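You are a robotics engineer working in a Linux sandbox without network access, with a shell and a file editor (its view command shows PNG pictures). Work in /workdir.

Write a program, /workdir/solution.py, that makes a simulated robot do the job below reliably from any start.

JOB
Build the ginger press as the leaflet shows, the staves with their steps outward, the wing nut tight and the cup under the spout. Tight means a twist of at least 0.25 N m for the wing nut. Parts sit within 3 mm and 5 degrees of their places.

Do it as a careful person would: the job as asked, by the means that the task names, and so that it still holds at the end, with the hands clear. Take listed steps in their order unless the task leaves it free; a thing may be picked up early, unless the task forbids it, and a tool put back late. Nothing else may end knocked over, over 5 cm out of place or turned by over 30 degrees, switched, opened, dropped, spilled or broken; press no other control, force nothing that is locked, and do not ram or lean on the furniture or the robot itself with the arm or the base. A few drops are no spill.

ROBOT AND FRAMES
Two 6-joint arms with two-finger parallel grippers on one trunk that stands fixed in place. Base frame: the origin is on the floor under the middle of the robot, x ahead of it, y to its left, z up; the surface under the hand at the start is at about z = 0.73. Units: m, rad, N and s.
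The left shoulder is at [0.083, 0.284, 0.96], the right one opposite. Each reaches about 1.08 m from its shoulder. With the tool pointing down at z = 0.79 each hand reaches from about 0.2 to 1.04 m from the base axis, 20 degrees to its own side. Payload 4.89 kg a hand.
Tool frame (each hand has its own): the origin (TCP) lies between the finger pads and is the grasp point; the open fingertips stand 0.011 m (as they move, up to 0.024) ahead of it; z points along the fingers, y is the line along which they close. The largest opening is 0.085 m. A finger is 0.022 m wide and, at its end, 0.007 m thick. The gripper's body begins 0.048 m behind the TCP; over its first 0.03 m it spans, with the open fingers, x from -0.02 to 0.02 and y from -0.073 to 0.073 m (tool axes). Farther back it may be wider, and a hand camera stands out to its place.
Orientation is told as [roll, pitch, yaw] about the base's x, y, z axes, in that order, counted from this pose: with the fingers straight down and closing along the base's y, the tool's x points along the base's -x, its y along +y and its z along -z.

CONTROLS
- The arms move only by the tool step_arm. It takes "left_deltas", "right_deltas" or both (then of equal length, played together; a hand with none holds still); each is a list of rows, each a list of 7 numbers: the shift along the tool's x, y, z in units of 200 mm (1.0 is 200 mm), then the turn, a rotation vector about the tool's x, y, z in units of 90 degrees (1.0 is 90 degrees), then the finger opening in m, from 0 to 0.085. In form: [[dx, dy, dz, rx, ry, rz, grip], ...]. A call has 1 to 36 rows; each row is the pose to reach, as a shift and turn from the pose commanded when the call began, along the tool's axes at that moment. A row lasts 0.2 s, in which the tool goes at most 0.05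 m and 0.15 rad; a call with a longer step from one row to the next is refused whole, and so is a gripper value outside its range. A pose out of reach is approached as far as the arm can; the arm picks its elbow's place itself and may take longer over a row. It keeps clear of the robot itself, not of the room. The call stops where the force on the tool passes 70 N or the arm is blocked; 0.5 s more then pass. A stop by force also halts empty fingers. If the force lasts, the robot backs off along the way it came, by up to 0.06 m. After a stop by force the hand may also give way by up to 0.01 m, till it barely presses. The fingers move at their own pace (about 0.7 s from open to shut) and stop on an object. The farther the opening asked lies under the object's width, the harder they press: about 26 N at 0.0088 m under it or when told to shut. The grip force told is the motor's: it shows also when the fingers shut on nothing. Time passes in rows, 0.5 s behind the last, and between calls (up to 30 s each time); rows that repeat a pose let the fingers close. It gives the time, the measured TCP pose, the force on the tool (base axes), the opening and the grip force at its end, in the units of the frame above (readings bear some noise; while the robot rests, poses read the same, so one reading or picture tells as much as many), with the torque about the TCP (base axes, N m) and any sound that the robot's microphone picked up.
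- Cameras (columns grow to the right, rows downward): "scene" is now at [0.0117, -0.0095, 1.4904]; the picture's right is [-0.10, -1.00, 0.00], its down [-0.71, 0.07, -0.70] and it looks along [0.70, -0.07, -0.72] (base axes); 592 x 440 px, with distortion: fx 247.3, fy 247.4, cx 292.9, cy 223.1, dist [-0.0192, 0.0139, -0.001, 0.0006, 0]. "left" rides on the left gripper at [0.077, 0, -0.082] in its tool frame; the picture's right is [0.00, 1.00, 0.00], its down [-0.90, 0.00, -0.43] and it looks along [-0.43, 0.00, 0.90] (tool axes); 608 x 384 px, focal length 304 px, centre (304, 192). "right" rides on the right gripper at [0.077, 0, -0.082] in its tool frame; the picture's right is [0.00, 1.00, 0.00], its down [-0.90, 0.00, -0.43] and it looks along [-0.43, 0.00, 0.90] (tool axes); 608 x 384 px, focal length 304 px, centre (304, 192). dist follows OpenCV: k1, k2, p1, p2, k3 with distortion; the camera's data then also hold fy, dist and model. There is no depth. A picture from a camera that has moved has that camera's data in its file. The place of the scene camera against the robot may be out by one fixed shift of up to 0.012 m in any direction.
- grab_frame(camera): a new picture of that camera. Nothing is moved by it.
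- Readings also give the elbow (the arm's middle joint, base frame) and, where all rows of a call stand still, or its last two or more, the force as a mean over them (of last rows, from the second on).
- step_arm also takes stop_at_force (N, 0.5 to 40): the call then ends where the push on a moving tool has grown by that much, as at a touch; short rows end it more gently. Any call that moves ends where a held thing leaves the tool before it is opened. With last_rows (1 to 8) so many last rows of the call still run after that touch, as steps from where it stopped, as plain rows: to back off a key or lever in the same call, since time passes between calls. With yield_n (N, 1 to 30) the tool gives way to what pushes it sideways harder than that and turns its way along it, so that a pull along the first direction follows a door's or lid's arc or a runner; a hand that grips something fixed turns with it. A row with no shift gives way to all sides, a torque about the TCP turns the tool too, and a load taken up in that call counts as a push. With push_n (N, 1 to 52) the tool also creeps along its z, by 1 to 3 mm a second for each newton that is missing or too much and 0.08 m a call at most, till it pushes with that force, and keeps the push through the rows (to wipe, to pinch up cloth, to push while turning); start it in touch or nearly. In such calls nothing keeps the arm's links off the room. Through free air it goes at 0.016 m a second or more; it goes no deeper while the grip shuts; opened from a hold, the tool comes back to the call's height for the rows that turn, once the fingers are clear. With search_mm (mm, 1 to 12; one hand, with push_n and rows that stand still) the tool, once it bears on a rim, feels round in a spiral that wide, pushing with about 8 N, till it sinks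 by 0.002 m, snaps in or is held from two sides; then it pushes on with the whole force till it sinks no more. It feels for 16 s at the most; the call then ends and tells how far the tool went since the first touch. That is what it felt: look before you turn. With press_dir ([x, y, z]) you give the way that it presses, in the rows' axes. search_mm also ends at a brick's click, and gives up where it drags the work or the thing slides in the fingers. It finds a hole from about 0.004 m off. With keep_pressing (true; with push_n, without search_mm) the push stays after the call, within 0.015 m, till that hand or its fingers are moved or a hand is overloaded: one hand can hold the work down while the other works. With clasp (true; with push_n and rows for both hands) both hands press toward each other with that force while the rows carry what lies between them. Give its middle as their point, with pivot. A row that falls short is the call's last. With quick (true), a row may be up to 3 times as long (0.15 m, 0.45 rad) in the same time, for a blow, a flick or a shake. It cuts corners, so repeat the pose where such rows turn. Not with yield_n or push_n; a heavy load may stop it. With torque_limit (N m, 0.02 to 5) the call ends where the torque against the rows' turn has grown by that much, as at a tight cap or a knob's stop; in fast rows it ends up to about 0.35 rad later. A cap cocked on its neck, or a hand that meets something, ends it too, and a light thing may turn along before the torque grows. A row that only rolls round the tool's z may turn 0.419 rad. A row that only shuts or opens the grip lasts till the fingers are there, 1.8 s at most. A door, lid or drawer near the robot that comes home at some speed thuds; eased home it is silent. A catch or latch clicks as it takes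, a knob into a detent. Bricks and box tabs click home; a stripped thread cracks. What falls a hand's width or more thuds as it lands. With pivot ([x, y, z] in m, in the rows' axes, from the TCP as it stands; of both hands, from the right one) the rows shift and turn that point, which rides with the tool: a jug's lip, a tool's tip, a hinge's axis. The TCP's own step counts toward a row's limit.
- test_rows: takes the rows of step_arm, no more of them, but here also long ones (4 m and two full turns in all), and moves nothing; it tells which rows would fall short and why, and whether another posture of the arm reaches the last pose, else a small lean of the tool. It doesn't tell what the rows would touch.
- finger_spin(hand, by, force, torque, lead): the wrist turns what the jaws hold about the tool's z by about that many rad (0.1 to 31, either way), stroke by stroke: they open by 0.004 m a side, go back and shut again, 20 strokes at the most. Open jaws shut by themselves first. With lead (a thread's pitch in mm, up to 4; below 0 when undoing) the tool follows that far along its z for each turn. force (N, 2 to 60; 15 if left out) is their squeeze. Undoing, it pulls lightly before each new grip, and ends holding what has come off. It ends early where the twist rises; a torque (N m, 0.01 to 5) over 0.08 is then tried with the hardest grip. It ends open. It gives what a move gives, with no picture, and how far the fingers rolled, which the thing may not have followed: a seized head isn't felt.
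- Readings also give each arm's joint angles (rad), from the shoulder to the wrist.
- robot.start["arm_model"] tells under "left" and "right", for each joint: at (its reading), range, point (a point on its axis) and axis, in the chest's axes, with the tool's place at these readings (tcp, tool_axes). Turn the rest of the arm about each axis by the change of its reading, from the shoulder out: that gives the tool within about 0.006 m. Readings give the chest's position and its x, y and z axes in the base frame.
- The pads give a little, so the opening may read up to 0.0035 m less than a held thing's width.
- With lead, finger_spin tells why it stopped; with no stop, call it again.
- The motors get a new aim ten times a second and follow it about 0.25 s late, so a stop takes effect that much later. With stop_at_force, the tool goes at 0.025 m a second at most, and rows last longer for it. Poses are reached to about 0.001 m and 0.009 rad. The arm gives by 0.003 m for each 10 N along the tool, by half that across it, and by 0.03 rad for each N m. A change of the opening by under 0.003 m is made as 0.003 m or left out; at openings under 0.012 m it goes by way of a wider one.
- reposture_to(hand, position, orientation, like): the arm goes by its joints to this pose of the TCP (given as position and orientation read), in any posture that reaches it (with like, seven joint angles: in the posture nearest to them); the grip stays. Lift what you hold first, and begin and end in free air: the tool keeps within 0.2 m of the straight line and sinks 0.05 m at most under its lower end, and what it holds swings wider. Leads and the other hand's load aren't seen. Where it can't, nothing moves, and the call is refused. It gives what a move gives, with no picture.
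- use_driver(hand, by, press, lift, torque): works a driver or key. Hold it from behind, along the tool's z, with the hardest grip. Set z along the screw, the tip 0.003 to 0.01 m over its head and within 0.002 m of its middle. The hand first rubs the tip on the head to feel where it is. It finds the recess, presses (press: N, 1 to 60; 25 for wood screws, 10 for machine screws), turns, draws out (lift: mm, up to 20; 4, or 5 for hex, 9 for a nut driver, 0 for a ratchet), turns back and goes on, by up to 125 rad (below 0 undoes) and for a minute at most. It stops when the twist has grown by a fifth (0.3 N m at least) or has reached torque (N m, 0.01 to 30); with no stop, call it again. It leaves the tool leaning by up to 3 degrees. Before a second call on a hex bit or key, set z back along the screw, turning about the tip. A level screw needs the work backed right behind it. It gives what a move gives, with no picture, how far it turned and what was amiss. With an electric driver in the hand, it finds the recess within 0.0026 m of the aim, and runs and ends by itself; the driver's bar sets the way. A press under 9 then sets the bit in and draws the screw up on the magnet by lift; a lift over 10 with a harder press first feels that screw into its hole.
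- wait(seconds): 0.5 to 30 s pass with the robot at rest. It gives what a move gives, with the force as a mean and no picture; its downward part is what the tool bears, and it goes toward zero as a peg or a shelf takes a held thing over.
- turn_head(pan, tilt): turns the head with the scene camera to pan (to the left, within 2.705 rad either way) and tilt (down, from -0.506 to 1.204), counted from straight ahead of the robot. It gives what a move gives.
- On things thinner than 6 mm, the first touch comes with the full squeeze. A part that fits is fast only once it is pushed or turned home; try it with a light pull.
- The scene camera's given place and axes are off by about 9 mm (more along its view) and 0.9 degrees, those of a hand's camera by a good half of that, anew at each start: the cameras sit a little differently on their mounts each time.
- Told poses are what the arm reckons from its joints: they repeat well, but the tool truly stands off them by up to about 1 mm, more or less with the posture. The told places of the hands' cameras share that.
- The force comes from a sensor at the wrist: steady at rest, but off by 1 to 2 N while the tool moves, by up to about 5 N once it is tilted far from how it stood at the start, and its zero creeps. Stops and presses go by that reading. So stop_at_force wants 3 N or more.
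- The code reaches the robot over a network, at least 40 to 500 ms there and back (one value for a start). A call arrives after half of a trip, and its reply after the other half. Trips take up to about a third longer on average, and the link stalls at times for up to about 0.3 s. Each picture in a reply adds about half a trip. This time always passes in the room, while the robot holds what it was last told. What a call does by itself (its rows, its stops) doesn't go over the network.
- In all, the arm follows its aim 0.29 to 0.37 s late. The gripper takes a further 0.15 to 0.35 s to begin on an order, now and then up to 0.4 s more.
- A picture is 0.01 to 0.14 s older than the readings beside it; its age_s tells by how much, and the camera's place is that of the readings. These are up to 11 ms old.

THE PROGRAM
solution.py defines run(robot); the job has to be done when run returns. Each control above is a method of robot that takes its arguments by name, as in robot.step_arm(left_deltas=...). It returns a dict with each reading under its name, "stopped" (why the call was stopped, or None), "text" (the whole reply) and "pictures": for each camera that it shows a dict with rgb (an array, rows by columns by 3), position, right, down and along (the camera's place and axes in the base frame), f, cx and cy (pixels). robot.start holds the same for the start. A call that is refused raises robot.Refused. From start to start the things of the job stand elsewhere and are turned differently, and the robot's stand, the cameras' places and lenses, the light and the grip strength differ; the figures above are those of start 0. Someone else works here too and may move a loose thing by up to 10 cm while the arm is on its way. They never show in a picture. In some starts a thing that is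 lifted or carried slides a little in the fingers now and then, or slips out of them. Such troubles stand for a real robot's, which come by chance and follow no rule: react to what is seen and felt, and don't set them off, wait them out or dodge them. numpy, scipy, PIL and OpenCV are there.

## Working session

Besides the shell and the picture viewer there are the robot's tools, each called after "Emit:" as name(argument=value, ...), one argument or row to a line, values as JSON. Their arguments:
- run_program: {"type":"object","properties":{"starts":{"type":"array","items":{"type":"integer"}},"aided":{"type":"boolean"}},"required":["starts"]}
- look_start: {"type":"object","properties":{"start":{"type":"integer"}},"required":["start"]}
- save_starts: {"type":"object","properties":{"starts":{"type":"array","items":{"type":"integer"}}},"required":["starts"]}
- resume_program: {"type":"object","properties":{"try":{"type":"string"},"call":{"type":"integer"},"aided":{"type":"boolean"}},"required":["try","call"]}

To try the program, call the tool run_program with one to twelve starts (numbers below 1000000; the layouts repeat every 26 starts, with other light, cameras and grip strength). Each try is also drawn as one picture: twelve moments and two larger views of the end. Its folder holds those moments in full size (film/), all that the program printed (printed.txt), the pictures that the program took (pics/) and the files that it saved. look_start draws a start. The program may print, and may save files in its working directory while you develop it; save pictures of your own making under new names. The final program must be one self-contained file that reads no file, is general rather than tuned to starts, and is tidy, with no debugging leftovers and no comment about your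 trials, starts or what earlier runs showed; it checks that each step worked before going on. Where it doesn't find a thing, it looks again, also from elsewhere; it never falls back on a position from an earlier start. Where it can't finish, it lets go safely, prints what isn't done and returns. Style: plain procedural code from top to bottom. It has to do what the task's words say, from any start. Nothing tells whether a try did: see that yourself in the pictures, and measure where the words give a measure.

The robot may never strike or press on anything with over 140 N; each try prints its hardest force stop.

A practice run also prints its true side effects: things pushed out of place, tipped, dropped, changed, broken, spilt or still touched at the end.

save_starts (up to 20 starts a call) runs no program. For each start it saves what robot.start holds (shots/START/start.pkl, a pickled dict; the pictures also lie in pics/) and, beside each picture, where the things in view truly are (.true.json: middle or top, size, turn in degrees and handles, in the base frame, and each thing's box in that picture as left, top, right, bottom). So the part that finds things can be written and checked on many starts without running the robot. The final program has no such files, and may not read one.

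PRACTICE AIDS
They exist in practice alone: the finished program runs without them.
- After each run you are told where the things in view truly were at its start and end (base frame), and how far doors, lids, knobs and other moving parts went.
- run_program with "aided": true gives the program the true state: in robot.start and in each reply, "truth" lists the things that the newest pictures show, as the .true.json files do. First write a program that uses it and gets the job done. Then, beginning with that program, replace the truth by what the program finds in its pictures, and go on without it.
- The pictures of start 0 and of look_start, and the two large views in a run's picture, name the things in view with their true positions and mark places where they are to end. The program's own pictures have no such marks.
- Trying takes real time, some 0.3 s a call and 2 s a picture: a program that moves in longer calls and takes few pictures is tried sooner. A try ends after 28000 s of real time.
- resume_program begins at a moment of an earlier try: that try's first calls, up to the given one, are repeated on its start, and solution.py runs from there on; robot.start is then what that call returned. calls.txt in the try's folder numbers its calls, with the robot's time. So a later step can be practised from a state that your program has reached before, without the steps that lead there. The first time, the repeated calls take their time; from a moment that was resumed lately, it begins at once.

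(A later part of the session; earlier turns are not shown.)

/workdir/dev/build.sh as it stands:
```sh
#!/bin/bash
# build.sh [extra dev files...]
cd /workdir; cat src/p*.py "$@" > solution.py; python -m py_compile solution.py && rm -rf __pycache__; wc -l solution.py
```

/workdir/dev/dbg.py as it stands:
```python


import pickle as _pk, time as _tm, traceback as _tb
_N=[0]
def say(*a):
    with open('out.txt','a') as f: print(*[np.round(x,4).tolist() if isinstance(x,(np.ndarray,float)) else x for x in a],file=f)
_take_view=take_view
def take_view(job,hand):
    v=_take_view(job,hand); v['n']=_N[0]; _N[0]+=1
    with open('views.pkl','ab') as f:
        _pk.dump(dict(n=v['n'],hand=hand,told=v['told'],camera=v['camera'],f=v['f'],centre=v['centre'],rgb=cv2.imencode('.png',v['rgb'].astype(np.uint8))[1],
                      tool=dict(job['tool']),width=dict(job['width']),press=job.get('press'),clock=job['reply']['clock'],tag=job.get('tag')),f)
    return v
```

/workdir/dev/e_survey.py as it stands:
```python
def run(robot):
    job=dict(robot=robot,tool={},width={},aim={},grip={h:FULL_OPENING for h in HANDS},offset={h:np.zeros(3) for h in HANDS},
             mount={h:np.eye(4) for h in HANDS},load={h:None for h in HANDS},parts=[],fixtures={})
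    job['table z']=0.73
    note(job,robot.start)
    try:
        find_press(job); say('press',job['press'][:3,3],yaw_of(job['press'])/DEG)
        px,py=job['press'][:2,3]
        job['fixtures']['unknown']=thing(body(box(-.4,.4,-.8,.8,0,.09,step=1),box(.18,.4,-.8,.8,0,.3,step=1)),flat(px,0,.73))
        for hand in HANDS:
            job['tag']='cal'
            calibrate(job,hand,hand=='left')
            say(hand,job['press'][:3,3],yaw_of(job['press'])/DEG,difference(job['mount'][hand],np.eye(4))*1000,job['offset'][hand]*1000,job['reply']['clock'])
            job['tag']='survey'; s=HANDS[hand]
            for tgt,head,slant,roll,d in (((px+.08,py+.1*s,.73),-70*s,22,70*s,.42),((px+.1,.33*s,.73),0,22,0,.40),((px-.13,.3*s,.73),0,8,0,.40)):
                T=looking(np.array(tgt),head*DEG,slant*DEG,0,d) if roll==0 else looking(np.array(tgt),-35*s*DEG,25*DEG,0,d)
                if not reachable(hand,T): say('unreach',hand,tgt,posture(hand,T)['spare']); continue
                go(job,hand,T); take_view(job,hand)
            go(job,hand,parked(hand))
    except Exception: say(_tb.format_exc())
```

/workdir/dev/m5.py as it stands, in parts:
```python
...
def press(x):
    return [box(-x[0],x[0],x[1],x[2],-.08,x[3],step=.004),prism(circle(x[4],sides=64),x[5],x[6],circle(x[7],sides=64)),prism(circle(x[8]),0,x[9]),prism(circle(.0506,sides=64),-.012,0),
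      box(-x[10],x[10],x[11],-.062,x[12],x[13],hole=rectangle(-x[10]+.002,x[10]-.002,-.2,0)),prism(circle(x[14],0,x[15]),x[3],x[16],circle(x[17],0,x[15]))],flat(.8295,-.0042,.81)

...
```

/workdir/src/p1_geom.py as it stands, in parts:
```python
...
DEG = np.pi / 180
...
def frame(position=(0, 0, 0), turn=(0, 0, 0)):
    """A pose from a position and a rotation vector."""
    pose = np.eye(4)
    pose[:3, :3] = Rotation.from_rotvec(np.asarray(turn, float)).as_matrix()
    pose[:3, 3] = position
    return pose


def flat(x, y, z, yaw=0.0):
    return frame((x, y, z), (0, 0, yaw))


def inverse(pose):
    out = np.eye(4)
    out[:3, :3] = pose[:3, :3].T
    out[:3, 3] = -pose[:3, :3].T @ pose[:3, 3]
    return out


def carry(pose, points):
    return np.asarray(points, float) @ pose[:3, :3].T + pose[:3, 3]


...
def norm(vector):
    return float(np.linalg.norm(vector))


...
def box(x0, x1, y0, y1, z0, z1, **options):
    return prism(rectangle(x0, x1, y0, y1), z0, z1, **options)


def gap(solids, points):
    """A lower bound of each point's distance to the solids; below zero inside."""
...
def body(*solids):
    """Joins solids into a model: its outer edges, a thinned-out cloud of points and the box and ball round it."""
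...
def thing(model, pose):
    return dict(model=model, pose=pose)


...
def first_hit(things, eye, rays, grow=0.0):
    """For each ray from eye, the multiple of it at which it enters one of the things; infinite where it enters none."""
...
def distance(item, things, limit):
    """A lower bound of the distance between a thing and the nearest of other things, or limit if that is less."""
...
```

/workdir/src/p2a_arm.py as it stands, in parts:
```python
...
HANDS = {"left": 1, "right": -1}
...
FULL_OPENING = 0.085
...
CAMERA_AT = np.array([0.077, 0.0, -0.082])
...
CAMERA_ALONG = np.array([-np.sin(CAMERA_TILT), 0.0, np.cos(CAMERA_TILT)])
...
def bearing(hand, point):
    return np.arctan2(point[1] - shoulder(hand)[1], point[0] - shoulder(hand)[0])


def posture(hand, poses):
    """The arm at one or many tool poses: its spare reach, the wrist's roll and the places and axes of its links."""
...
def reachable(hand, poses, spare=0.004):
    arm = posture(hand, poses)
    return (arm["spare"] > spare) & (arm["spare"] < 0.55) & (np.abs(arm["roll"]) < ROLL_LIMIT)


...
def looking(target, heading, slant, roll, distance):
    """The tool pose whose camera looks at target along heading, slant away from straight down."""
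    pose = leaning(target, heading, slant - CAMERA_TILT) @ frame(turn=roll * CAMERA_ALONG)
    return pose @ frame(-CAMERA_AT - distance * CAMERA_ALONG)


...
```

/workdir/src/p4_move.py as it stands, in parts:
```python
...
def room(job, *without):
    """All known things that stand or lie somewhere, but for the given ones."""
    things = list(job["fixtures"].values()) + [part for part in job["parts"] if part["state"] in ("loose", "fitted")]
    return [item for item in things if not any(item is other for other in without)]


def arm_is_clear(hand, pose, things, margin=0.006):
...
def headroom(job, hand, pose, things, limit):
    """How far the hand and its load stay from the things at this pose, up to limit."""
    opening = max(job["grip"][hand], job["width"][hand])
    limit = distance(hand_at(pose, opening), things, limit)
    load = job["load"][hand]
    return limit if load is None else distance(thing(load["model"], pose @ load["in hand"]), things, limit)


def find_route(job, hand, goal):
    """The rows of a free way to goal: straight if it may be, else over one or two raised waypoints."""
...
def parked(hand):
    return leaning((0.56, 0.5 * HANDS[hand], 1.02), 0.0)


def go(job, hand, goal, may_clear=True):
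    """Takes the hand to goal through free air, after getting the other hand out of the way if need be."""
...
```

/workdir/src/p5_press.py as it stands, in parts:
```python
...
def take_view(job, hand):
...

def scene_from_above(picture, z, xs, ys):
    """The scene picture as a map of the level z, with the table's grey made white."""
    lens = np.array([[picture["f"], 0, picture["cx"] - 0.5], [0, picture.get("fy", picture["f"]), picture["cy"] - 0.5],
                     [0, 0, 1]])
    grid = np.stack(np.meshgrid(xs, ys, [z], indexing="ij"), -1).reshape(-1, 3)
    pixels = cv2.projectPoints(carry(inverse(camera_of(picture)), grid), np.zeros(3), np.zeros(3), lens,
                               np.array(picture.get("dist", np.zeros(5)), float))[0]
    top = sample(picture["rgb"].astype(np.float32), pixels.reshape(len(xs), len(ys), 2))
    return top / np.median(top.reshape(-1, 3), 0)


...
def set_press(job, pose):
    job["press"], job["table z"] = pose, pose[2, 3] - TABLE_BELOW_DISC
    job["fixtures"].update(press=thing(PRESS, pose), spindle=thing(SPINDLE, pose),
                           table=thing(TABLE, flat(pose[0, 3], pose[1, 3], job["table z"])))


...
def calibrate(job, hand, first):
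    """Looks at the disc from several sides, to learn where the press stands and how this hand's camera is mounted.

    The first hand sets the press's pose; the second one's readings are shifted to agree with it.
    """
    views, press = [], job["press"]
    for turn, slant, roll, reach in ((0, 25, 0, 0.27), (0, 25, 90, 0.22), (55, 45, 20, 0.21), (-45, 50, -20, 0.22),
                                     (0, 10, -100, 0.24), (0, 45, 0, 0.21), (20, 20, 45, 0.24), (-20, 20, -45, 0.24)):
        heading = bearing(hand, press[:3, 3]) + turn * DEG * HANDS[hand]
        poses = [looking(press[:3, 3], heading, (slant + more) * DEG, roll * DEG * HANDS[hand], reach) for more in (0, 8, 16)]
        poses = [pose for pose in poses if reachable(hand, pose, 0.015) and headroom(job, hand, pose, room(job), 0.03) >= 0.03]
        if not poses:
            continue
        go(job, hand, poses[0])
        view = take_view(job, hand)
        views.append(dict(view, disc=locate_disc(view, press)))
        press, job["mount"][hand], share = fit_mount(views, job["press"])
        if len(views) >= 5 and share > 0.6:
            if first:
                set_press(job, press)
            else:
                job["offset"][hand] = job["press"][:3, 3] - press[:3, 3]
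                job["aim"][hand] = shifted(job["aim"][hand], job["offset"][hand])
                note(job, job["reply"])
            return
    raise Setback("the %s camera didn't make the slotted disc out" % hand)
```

Emit:
run_program(
  starts=[0,3,20],
  aided=true,
)

```text
start 0: the program ran to its end; ended at 19 s after 10 calls; force stops 0; side effects: none; picture: runs/009_start0/film.png
truly, at the start (base frame, m): stave middle [0.644, 0.311, 0.774], turned -6.0 degrees; stave middle [0.64, 0.27, 0.774], turned -6.0 degrees; stave middle [0.635, 0.228, 0.774], turned -6.0 degrees; stave middle [0.63, 0.186, 0.774], turned -6.0 degrees; stave middle [0.625, 0.144, 0.774], turned -6.0 degrees; stave middle [0.699, 0.305, 0.774], turned -6.0 degrees; stave middle [0.694, 0.263, 0.774], turned -6.0 degrees; stave middle [0.69, 0.222, 0.774], turned -6.0 degrees; stave middle [0.685, 0.18, 0.774], turned -6.0 degrees; stave middle [0.68, 0.138, 0.774], turned -6.0 degrees; wide hoop middle [0.825, 0.285, 0.737], turned 8.0 degrees; narrow hoop middle [0.978, 0.487, 0.737], turned 113.0 degrees; puck of grated ginger middle [0.636, -0.03, 0.74], turned 22.0 degrees; puck of grated ginger middle [0.907, -0.352, 0.74], turned 172.0 degrees; pressing plate middle [0.874, -0.195, 0.744], turned 38.0 degrees; pressing block middle [0.986, -0.136, 0.738], turned 57.0 degrees
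truly, at the end (base frame, m): stave middle [0.644, 0.311, 0.774], turned -6.0 degrees; stave middle [0.64, 0.27, 0.774], turned -6.0 degrees; stave middle [0.635, 0.228, 0.774], turned -6.0 degrees; stave middle [0.63, 0.186, 0.774], turned -6.0 degrees; stave middle [0.625, 0.144, 0.774], turned -6.0 degrees; stave middle [0.699, 0.305, 0.774], turned -6.0 degrees; stave middle [0.694, 0.263, 0.774], turned -6.0 degrees; stave middle [0.69, 0.222, 0.774], turned -6.0 degrees; stave middle [0.685, 0.18, 0.774], turned -6.0 degrees; stave middle [0.68, 0.138, 0.774], turned -6.0 degrees; wide hoop middle [0.825, 0.285, 0.737], turned 8.0 degrees; narrow hoop middle [0.978, 0.487, 0.737], turned 113.0 degrees; puck of grated ginger middle [0.636, -0.03, 0.74], turned 22.0 degrees; puck of grated ginger middle [0.907, -0.352, 0.74], turned 172.0 degrees; pressing plate middle [0.874, -0.195, 0.744], turned 38.0 degrees; pressing block middle [0.986, -0.136, 0.738], turned 57.0 degrees

start 3: the program ran to its end; ended at 14 s after 6 calls; force stops 0; side effects: none; picture: runs/009_start3/film.png
truly, at the start (base frame, m): stave middle [0.727, 0.357, 0.774], turned 14.0 degrees; stave middle [0.737, 0.316, 0.774], turned 14.0 degrees; stave middle [0.747, 0.276, 0.774], turned 14.0 degrees; stave middle [0.757, 0.235, 0.774], turned 14.0 degrees; stave middle [0.767, 0.194, 0.774], turned 14.0 degrees; stave middle [0.78, 0.37, 0.774], turned 14.0 degrees; stave middle [0.79, 0.33, 0.774], turned 14.0 degrees; stave middle [0.8, 0.289, 0.774], turned 14.0 degrees; stave middle [0.81, 0.248, 0.774], turned 14.0 degrees; stave middle [0.82, 0.207, 0.774], turned 14.0 degrees; wide hoop middle [0.722, 0.002, 0.737], turned 17.0 degrees; narrow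 hoop middle [0.972, 0.369, 0.737], turned -7.0 degrees; puck of grated ginger middle [0.929, -0.397, 0.74], turned 70.0 degrees; puck of grated ginger middle [0.919, -0.201, 0.74], turned 136.0 degrees; pressing plate middle [1.012, -0.038, 0.744], turned -76.0 degrees; pressing block middle [0.813, -0.456, 0.738], turned -65.0 degrees
truly, at the end (base frame, m): stave middle [0.727, 0.357, 0.774], turned 14.0 degrees; stave middle [0.737, 0.316, 0.774], turned 14.0 degrees; stave middle [0.747, 0.276, 0.774], turned 14.0 degrees; stave middle [0.757, 0.235, 0.774], turned 14.0 degrees; stave middle [0.767, 0.194, 0.774], turned 14.0 degrees; stave middle [0.78, 0.37, 0.774], turned 14.0 degrees; stave middle [0.79, 0.33, 0.774], turned 14.0 degrees; stave middle [0.8, 0.289, 0.774], turned 14.0 degrees; stave middle [0.81, 0.248, 0.774], turned 14.0 degrees; stave middle [0.82, 0.207, 0.774], turned 14.0 degrees; wide hoop middle [0.722, 0.002, 0.737], turned 17.0 degrees; narrow hoop middle [0.972, 0.369, 0.737], turned -7.0 degrees; puck of grated ginger middle [0.929, -0.397, 0.74], turned 70.0 degrees; puck of grated ginger middle [0.919, -0.201, 0.74], turned 136.0 degrees; pressing plate middle [1.012, -0.038, 0.744], turned -76.0 degrees; pressing block middle [0.813, -0.456, 0.738], turned -65.0 degrees

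start 20: the program ran to its end; ended at 13 s after 6 calls; force stops 0; side effects: none; picture: runs/009_start20/film.png
truly, at the start (base frame, m): stave middle [0.74, 0.3, 0.774], turned -4.0 degrees; stave middle [0.737, 0.258, 0.774], turned -4.0 degrees; stave middle [0.735, 0.216, 0.774], turned -4.0 degrees; stave middle [0.732, 0.174, 0.774], turned -4.0 degrees; stave middle [0.729, 0.132, 0.774], turned -4.0 degrees; stave middle [0.795, 0.296, 0.774], turned -4.0 degrees; stave middle [0.792, 0.254, 0.774], turned -4.0 degrees; stave middle [0.789, 0.213, 0.774], turned -4.0 degrees; stave middle [0.787, 0.171, 0.774], turned -4.0 degrees; stave middle [0.784, 0.129, 0.774], turned -4.0 degrees; wide hoop middle [1.045, 0.127, 0.737], turned 135.0 degrees; narrow hoop middle [0.931, 0.38, 0.737], turned -122.0 degrees; puck of grated ginger middle [0.854, -0.244, 0.74], turned 103.0 degrees; puck of grated ginger middle [0.767, -0.125, 0.74], turned 72.0 degrees; pressing plate middle [0.806, -0.39, 0.744], turned 87.0 degrees; pressing block middle [0.725, -0.308, 0.738], turned 53.0 degrees
truly, at the end (base frame, m): stave middle [0.74, 0.3, 0.774], turned -4.0 degrees; stave middle [0.737, 0.258, 0.774], turned -4.0 degrees; stave middle [0.735, 0.216, 0.774], turned -4.0 degrees; stave middle [0.732, 0.174, 0.774], turned -4.0 degrees; stave middle [0.729, 0.132, 0.774], turned -4.0 degrees; stave middle [0.795, 0.296, 0.774], turned -4.0 degrees; stave middle [0.792, 0.254, 0.774], turned -4.0 degrees; stave middle [0.789, 0.213, 0.774], turned -4.0 degrees; stave middle [0.787, 0.171, 0.774], turned -4.0 degrees; stave middle [0.784, 0.129, 0.774], turned -4.0 degrees; wide hoop middle [1.045, 0.127, 0.737], turned 135.0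 degrees; narrow hoop middle [0.931, 0.38, 0.737], turned -122.0 degrees; puck of grated ginger middle [0.854, -0.244, 0.74], turned 103.0 degrees; puck of grated ginger middle [0.767, -0.125, 0.74], turned 72.0 degrees; pressing plate middle [0.806, -0.39, 0.744], turned 87.0 degrees; pressing block middle [0.725, -0.308, 0.738], turned 53.0 degrees
```

```bash
cd /workdir; for R in $(ls -d runs/*|tail -3); do echo $R; cat $R/out.txt; ls --time-style=full-iso -l $R/solution.py $R/out.txt $R/views.pkl; done
```

```text
runs/009_start0
press [0.85, 0.052, 0.81] 0.0
Traceback (most recent call last):
  File "solution.py", line 768, in run
    calibrate(job,hand,hand=='left')
    ~~~~~~~~~^^^^^^^^^^^^^^^^^^^^^^^
  File "solution.py", line 742, in calibrate
    raise Setback("the %s camera didn't make the slotted disc out" % hand)
<run_path>.Setback: the left camera didn't make the slotted disc out

-rw-r--r-- 1 agent agent     368 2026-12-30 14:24:15.841495651 +0000 runs/009_start0/out.txt
-rw-r--r-- 1 agent agent   36671 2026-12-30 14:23:59.600458691 +0000 runs/009_start0/solution.py
-rw-r--r-- 1 agent agent 1668110 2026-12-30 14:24:15.457495634 +0000 runs/009_start0/views.pkl
runs/009_start20
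press [0.888, -0.018, 0.81] 0.0
Traceback (most recent call last):
  File "solution.py", line 768, in run
    calibrate(job,hand,hand=='left')
    ~~~~~~~~~^^^^^^^^^^^^^^^^^^^^^^^
  File "solution.py", line 742, in calibrate
    raise Setback("the %s camera didn't make the slotted disc out" % hand)
<run_path>.Setback: the left camera didn't make the slotted disc out

-rw-r--r-- 1 agent agent    370 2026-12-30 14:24:11.073495450 +0000 runs/009_start20/out.txt
-rw-r--r-- 1 agent agent  36671 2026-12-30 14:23:59.754176281 +0000 runs/009_start20/solution.py
-rw-r--r-- 1 agent agent 980641 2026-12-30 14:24:10.693495434 +0000 runs/009_start20/views.pkl
runs/009_start3
press [0.844, -0.008, 0.81] 3.0
Traceback (most recent call last):
  File "solution.py", line 768, in run
    calibrate(job,hand,hand=='left')
    ~~~~~~~~~^^^^^^^^^^^^^^^^^^^^^^^
  File "solution.py", line 742, in calibrate
    raise Setback("the %s camera didn't make the slotted disc out" % hand)
<run_path>.Setback: the left camera didn't make the slotted disc out

-rw-r--r-- 1 agent agent     370 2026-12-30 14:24:11.697495476 +0000 runs/009_start3/out.txt
-rw-r--r-- 1 agent agent   36671 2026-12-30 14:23:59.426339836 +0000 runs/009_start3/solution.py
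-rw-r--r-- 1 agent agent 1085241 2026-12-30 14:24:11.309495460 +0000 runs/009_start3/views.pkl
```

```bash
cd /workdir && python - <<'E'
s=open('src/p5_press.py').read()
a=s.index('    views, press = [], job["press"]\n'); b=s.index('        view = take_view(job, hand)\n        views.append(dict(view, disc')
s=s[:a]+'''    views, press, side = [], job["press"], HANDS[hand]
    for turn, slant, roll in ((0, 25, 0), (-60, 45, -20), (0, 10, -100), (60, 50, 20), (0, 25, 100), (0, 45, 0),
                              (30, 25, 45), (-30, 25, -45)):
        heading = bearing(hand, press[:3, 3]) + turn * DEG * side
        pose = viewpoint(job, hand, press[:3, 3], heading, slant * DEG, roll * DEG * side, 0.22)
        if pose is None:
            continue
        go(job, hand, pose)
'''+s[b:]
s=s.replace('''def scene_from_above(''','''def viewpoint(job, hand, target, heading, slant, roll, reach, suits=lambda pose: True):
    """The free tool pose nearest to the wished-for look at target that has it in plain sight; None if there is none."""
    changes = np.mgrid[-7:9, -2:4, -4:5, 0:4].reshape(4, -1).T
    changes = changes[np.argsort(np.abs(changes) @ (1.0, 0.8, 0.7, 0.75), kind="stable")]
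    things = room(job)
    blockers = [item for item in things if distance(item, [thing(DOT, frame(target))], 0.01) >= 0.01]
    for turn, more_slant, more_roll, more_reach in changes * (22.5 * DEG, 10 * DEG, 35 * DEG, 0.03):
        if not -0.01 < slant + more_slant < 76 * DEG:
            continue
        pose = looking(target, heading + turn, slant + more_slant, roll + more_roll, reach + more_reach)
        eye = carry(pose, CAMERA_AT)
        if (reachable(hand, pose, 0.012) and -pose[2, 2] > 0.35 and first_hit(blockers, eye, (target - eye)[None])[0] > 1
                and headroom(job, hand, pose, things, 0.02) >= 0.02 and arm_is_clear(hand, pose, things, 0.02)
                and suits(pose)):
            return pose
    return None


def scene_from_above(''')
s=s.replace('''    blockers = [item for item in things if distance(item, [thing(DOT, frame(target))], 0.01) >= 0.01]
''','''    blockers = [item for item in things if gap(item["model"]["solids"], carry(inverse(item["pose"]), [target]))[0] > 0.008]
''')
open('src/p5_press.py','w').write(s)
E
cat > dev/t2.py <<'E'
import time,pickle,glob; t=time.time()
exec(''.join(open(f).read() for f in sorted(glob.glob('/workdir/src/p*.py'))))
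for px,py in ((.85,.052),(.92,-.04),(.8,-.11)):
    job=dict(tool={},width={h:.085 for h in HANDS},aim={},grip={h:FULL_OPENING for h in HANDS},load={h:None for h in HANDS},parts=[],fixtures={})
    set_press(job,flat(px,py,.81)); job['fixtures']['unknown']=thing(body(box(-.4,.4,-.8,.8,0,.09,step=1),box(.18,.4,-.8,.8,0,.3,step=1)),flat(px,0,.73))
    for hand,side in HANDS.items():
        job['tool']={h:parked(h) for h in HANDS}; job['aim']=dict(job['tool'])
        for turn, slant, roll in ((0, 25, 0), (-60, 45, -20), (0, 10, -100), (60, 50, 20), (0, 25, 100)):
            t=time.time(); P=job['press'][:3,3]; T=viewpoint(job,hand,P,bearing(hand,P)+turn*DEG*side,slant*DEG,roll*DEG*side,.22); t1=time.time()
            r=find_route(job,hand,T); job['aim'][hand]=T; al=T[:3,:3]@CAMERA_ALONG
            print(hand,round(np.arctan2(al[1],al[0])/DEG),round(np.arccos(-al[2])/DEG),round(posture(hand,T)['roll']/DEG),round(norm(carry(T,CAMERA_AT)-P),3),r and len(r),round(t1-t,2),round(time.time()-t1,2))
E
python dev/t2.py
```

```text
left -25 25 -9 0.22 18 0.02 0.2
left -85 45 -63 0.22 11 0.0 0.08
left -25 10 120 0.22 36 0.0 0.2
left 35 50 45 0.22 29 0.0 0.15
left -25 25 -140 0.22 40 0.0 0.23
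right 31 35 9 0.22 18 0.0 0.08
right 91 45 87 0.22 16 0.0 0.08
right 31 10 -121 0.22 36 0.0 0.23
right -29 50 -45 0.22 29 0.0 0.16
right 31 25 140 0.22 40 0.0 0.23
left -28 35 -9 0.25 18 0.01 0.08
left -88 45 -86 0.22 16 0.0 0.09
left -28 10 122 0.22 36 0.0 0.22
left 32 50 69 0.22 15 0.0 0.07
left -28 25 -140 0.22 39 0.0 0.26
right 24 35 9 0.22 17 0.0 0.08
right 84 45 87 0.22 16 0.0 0.09
right 24 10 -122 0.22 36 0.0 0.22
right -36 50 -69 0.22 15 0.0 0.07
right 24 25 140 0.22 39 0.0 0.25
left -36 35 -9 0.22 19 0.0 0.08
left -96 45 -62 0.22 8 0.0 0.05
left -36 10 121 0.22 36 0.0 0.21
left 24 50 45 0.22 29 0.0 0.16
left -36 25 -140 0.22 40 0.0 0.23
right 23 25 10 0.22 16 0.0 0.16
right 83 45 65 0.22 11 0.0 0.07
right 23 10 -118 0.22 36 0.0 0.2
right -37 50 -46 0.22 29 0.0 0.15
right 23 25 141 0.22 40 0.0 0.22
```

```bash
cd /workdir && python - <<'E'
s=open('src/p5_press.py').read()
s=s.replace("((0, 25, 0), (-60, 45, -20), (0, 10, -100), (60, 50, 20), (0, 25, 100), (0, 45, 0),","((0, 25, 0), (-60, 45, -20), (0, 25, 90), (60, 50, 20), (0, 10, -80), (0, 45, 0),")
open('src/p5_press.py','w').write(s)
s=open('dev/e_survey.py').read()
a=s.index("            for tgt,head"); b=s.index("            go(job,hand,parked")
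s=s[:a]+'''            for tgt,head,slant,roll,d in (((px+.1,py,.73),-70*s,30,-45*s,.42),((px+.1,.33*s,.73),0,22,0,.40),((px-.13,.27*s,.73),0,5,0,.40)):
                T=viewpoint(job,hand,np.array(tgt),head*DEG,slant*DEG,roll*DEG,d)
                go(job,hand,T); take_view(job,hand)
'''+s[b:]
open('dev/e_survey.py','w').write(s)
E
dev/build.sh dev/dbg.py dev/e_survey.py; rm -rf runs/009* runs/006* runs/007*
```

```text
792 solution.py
```

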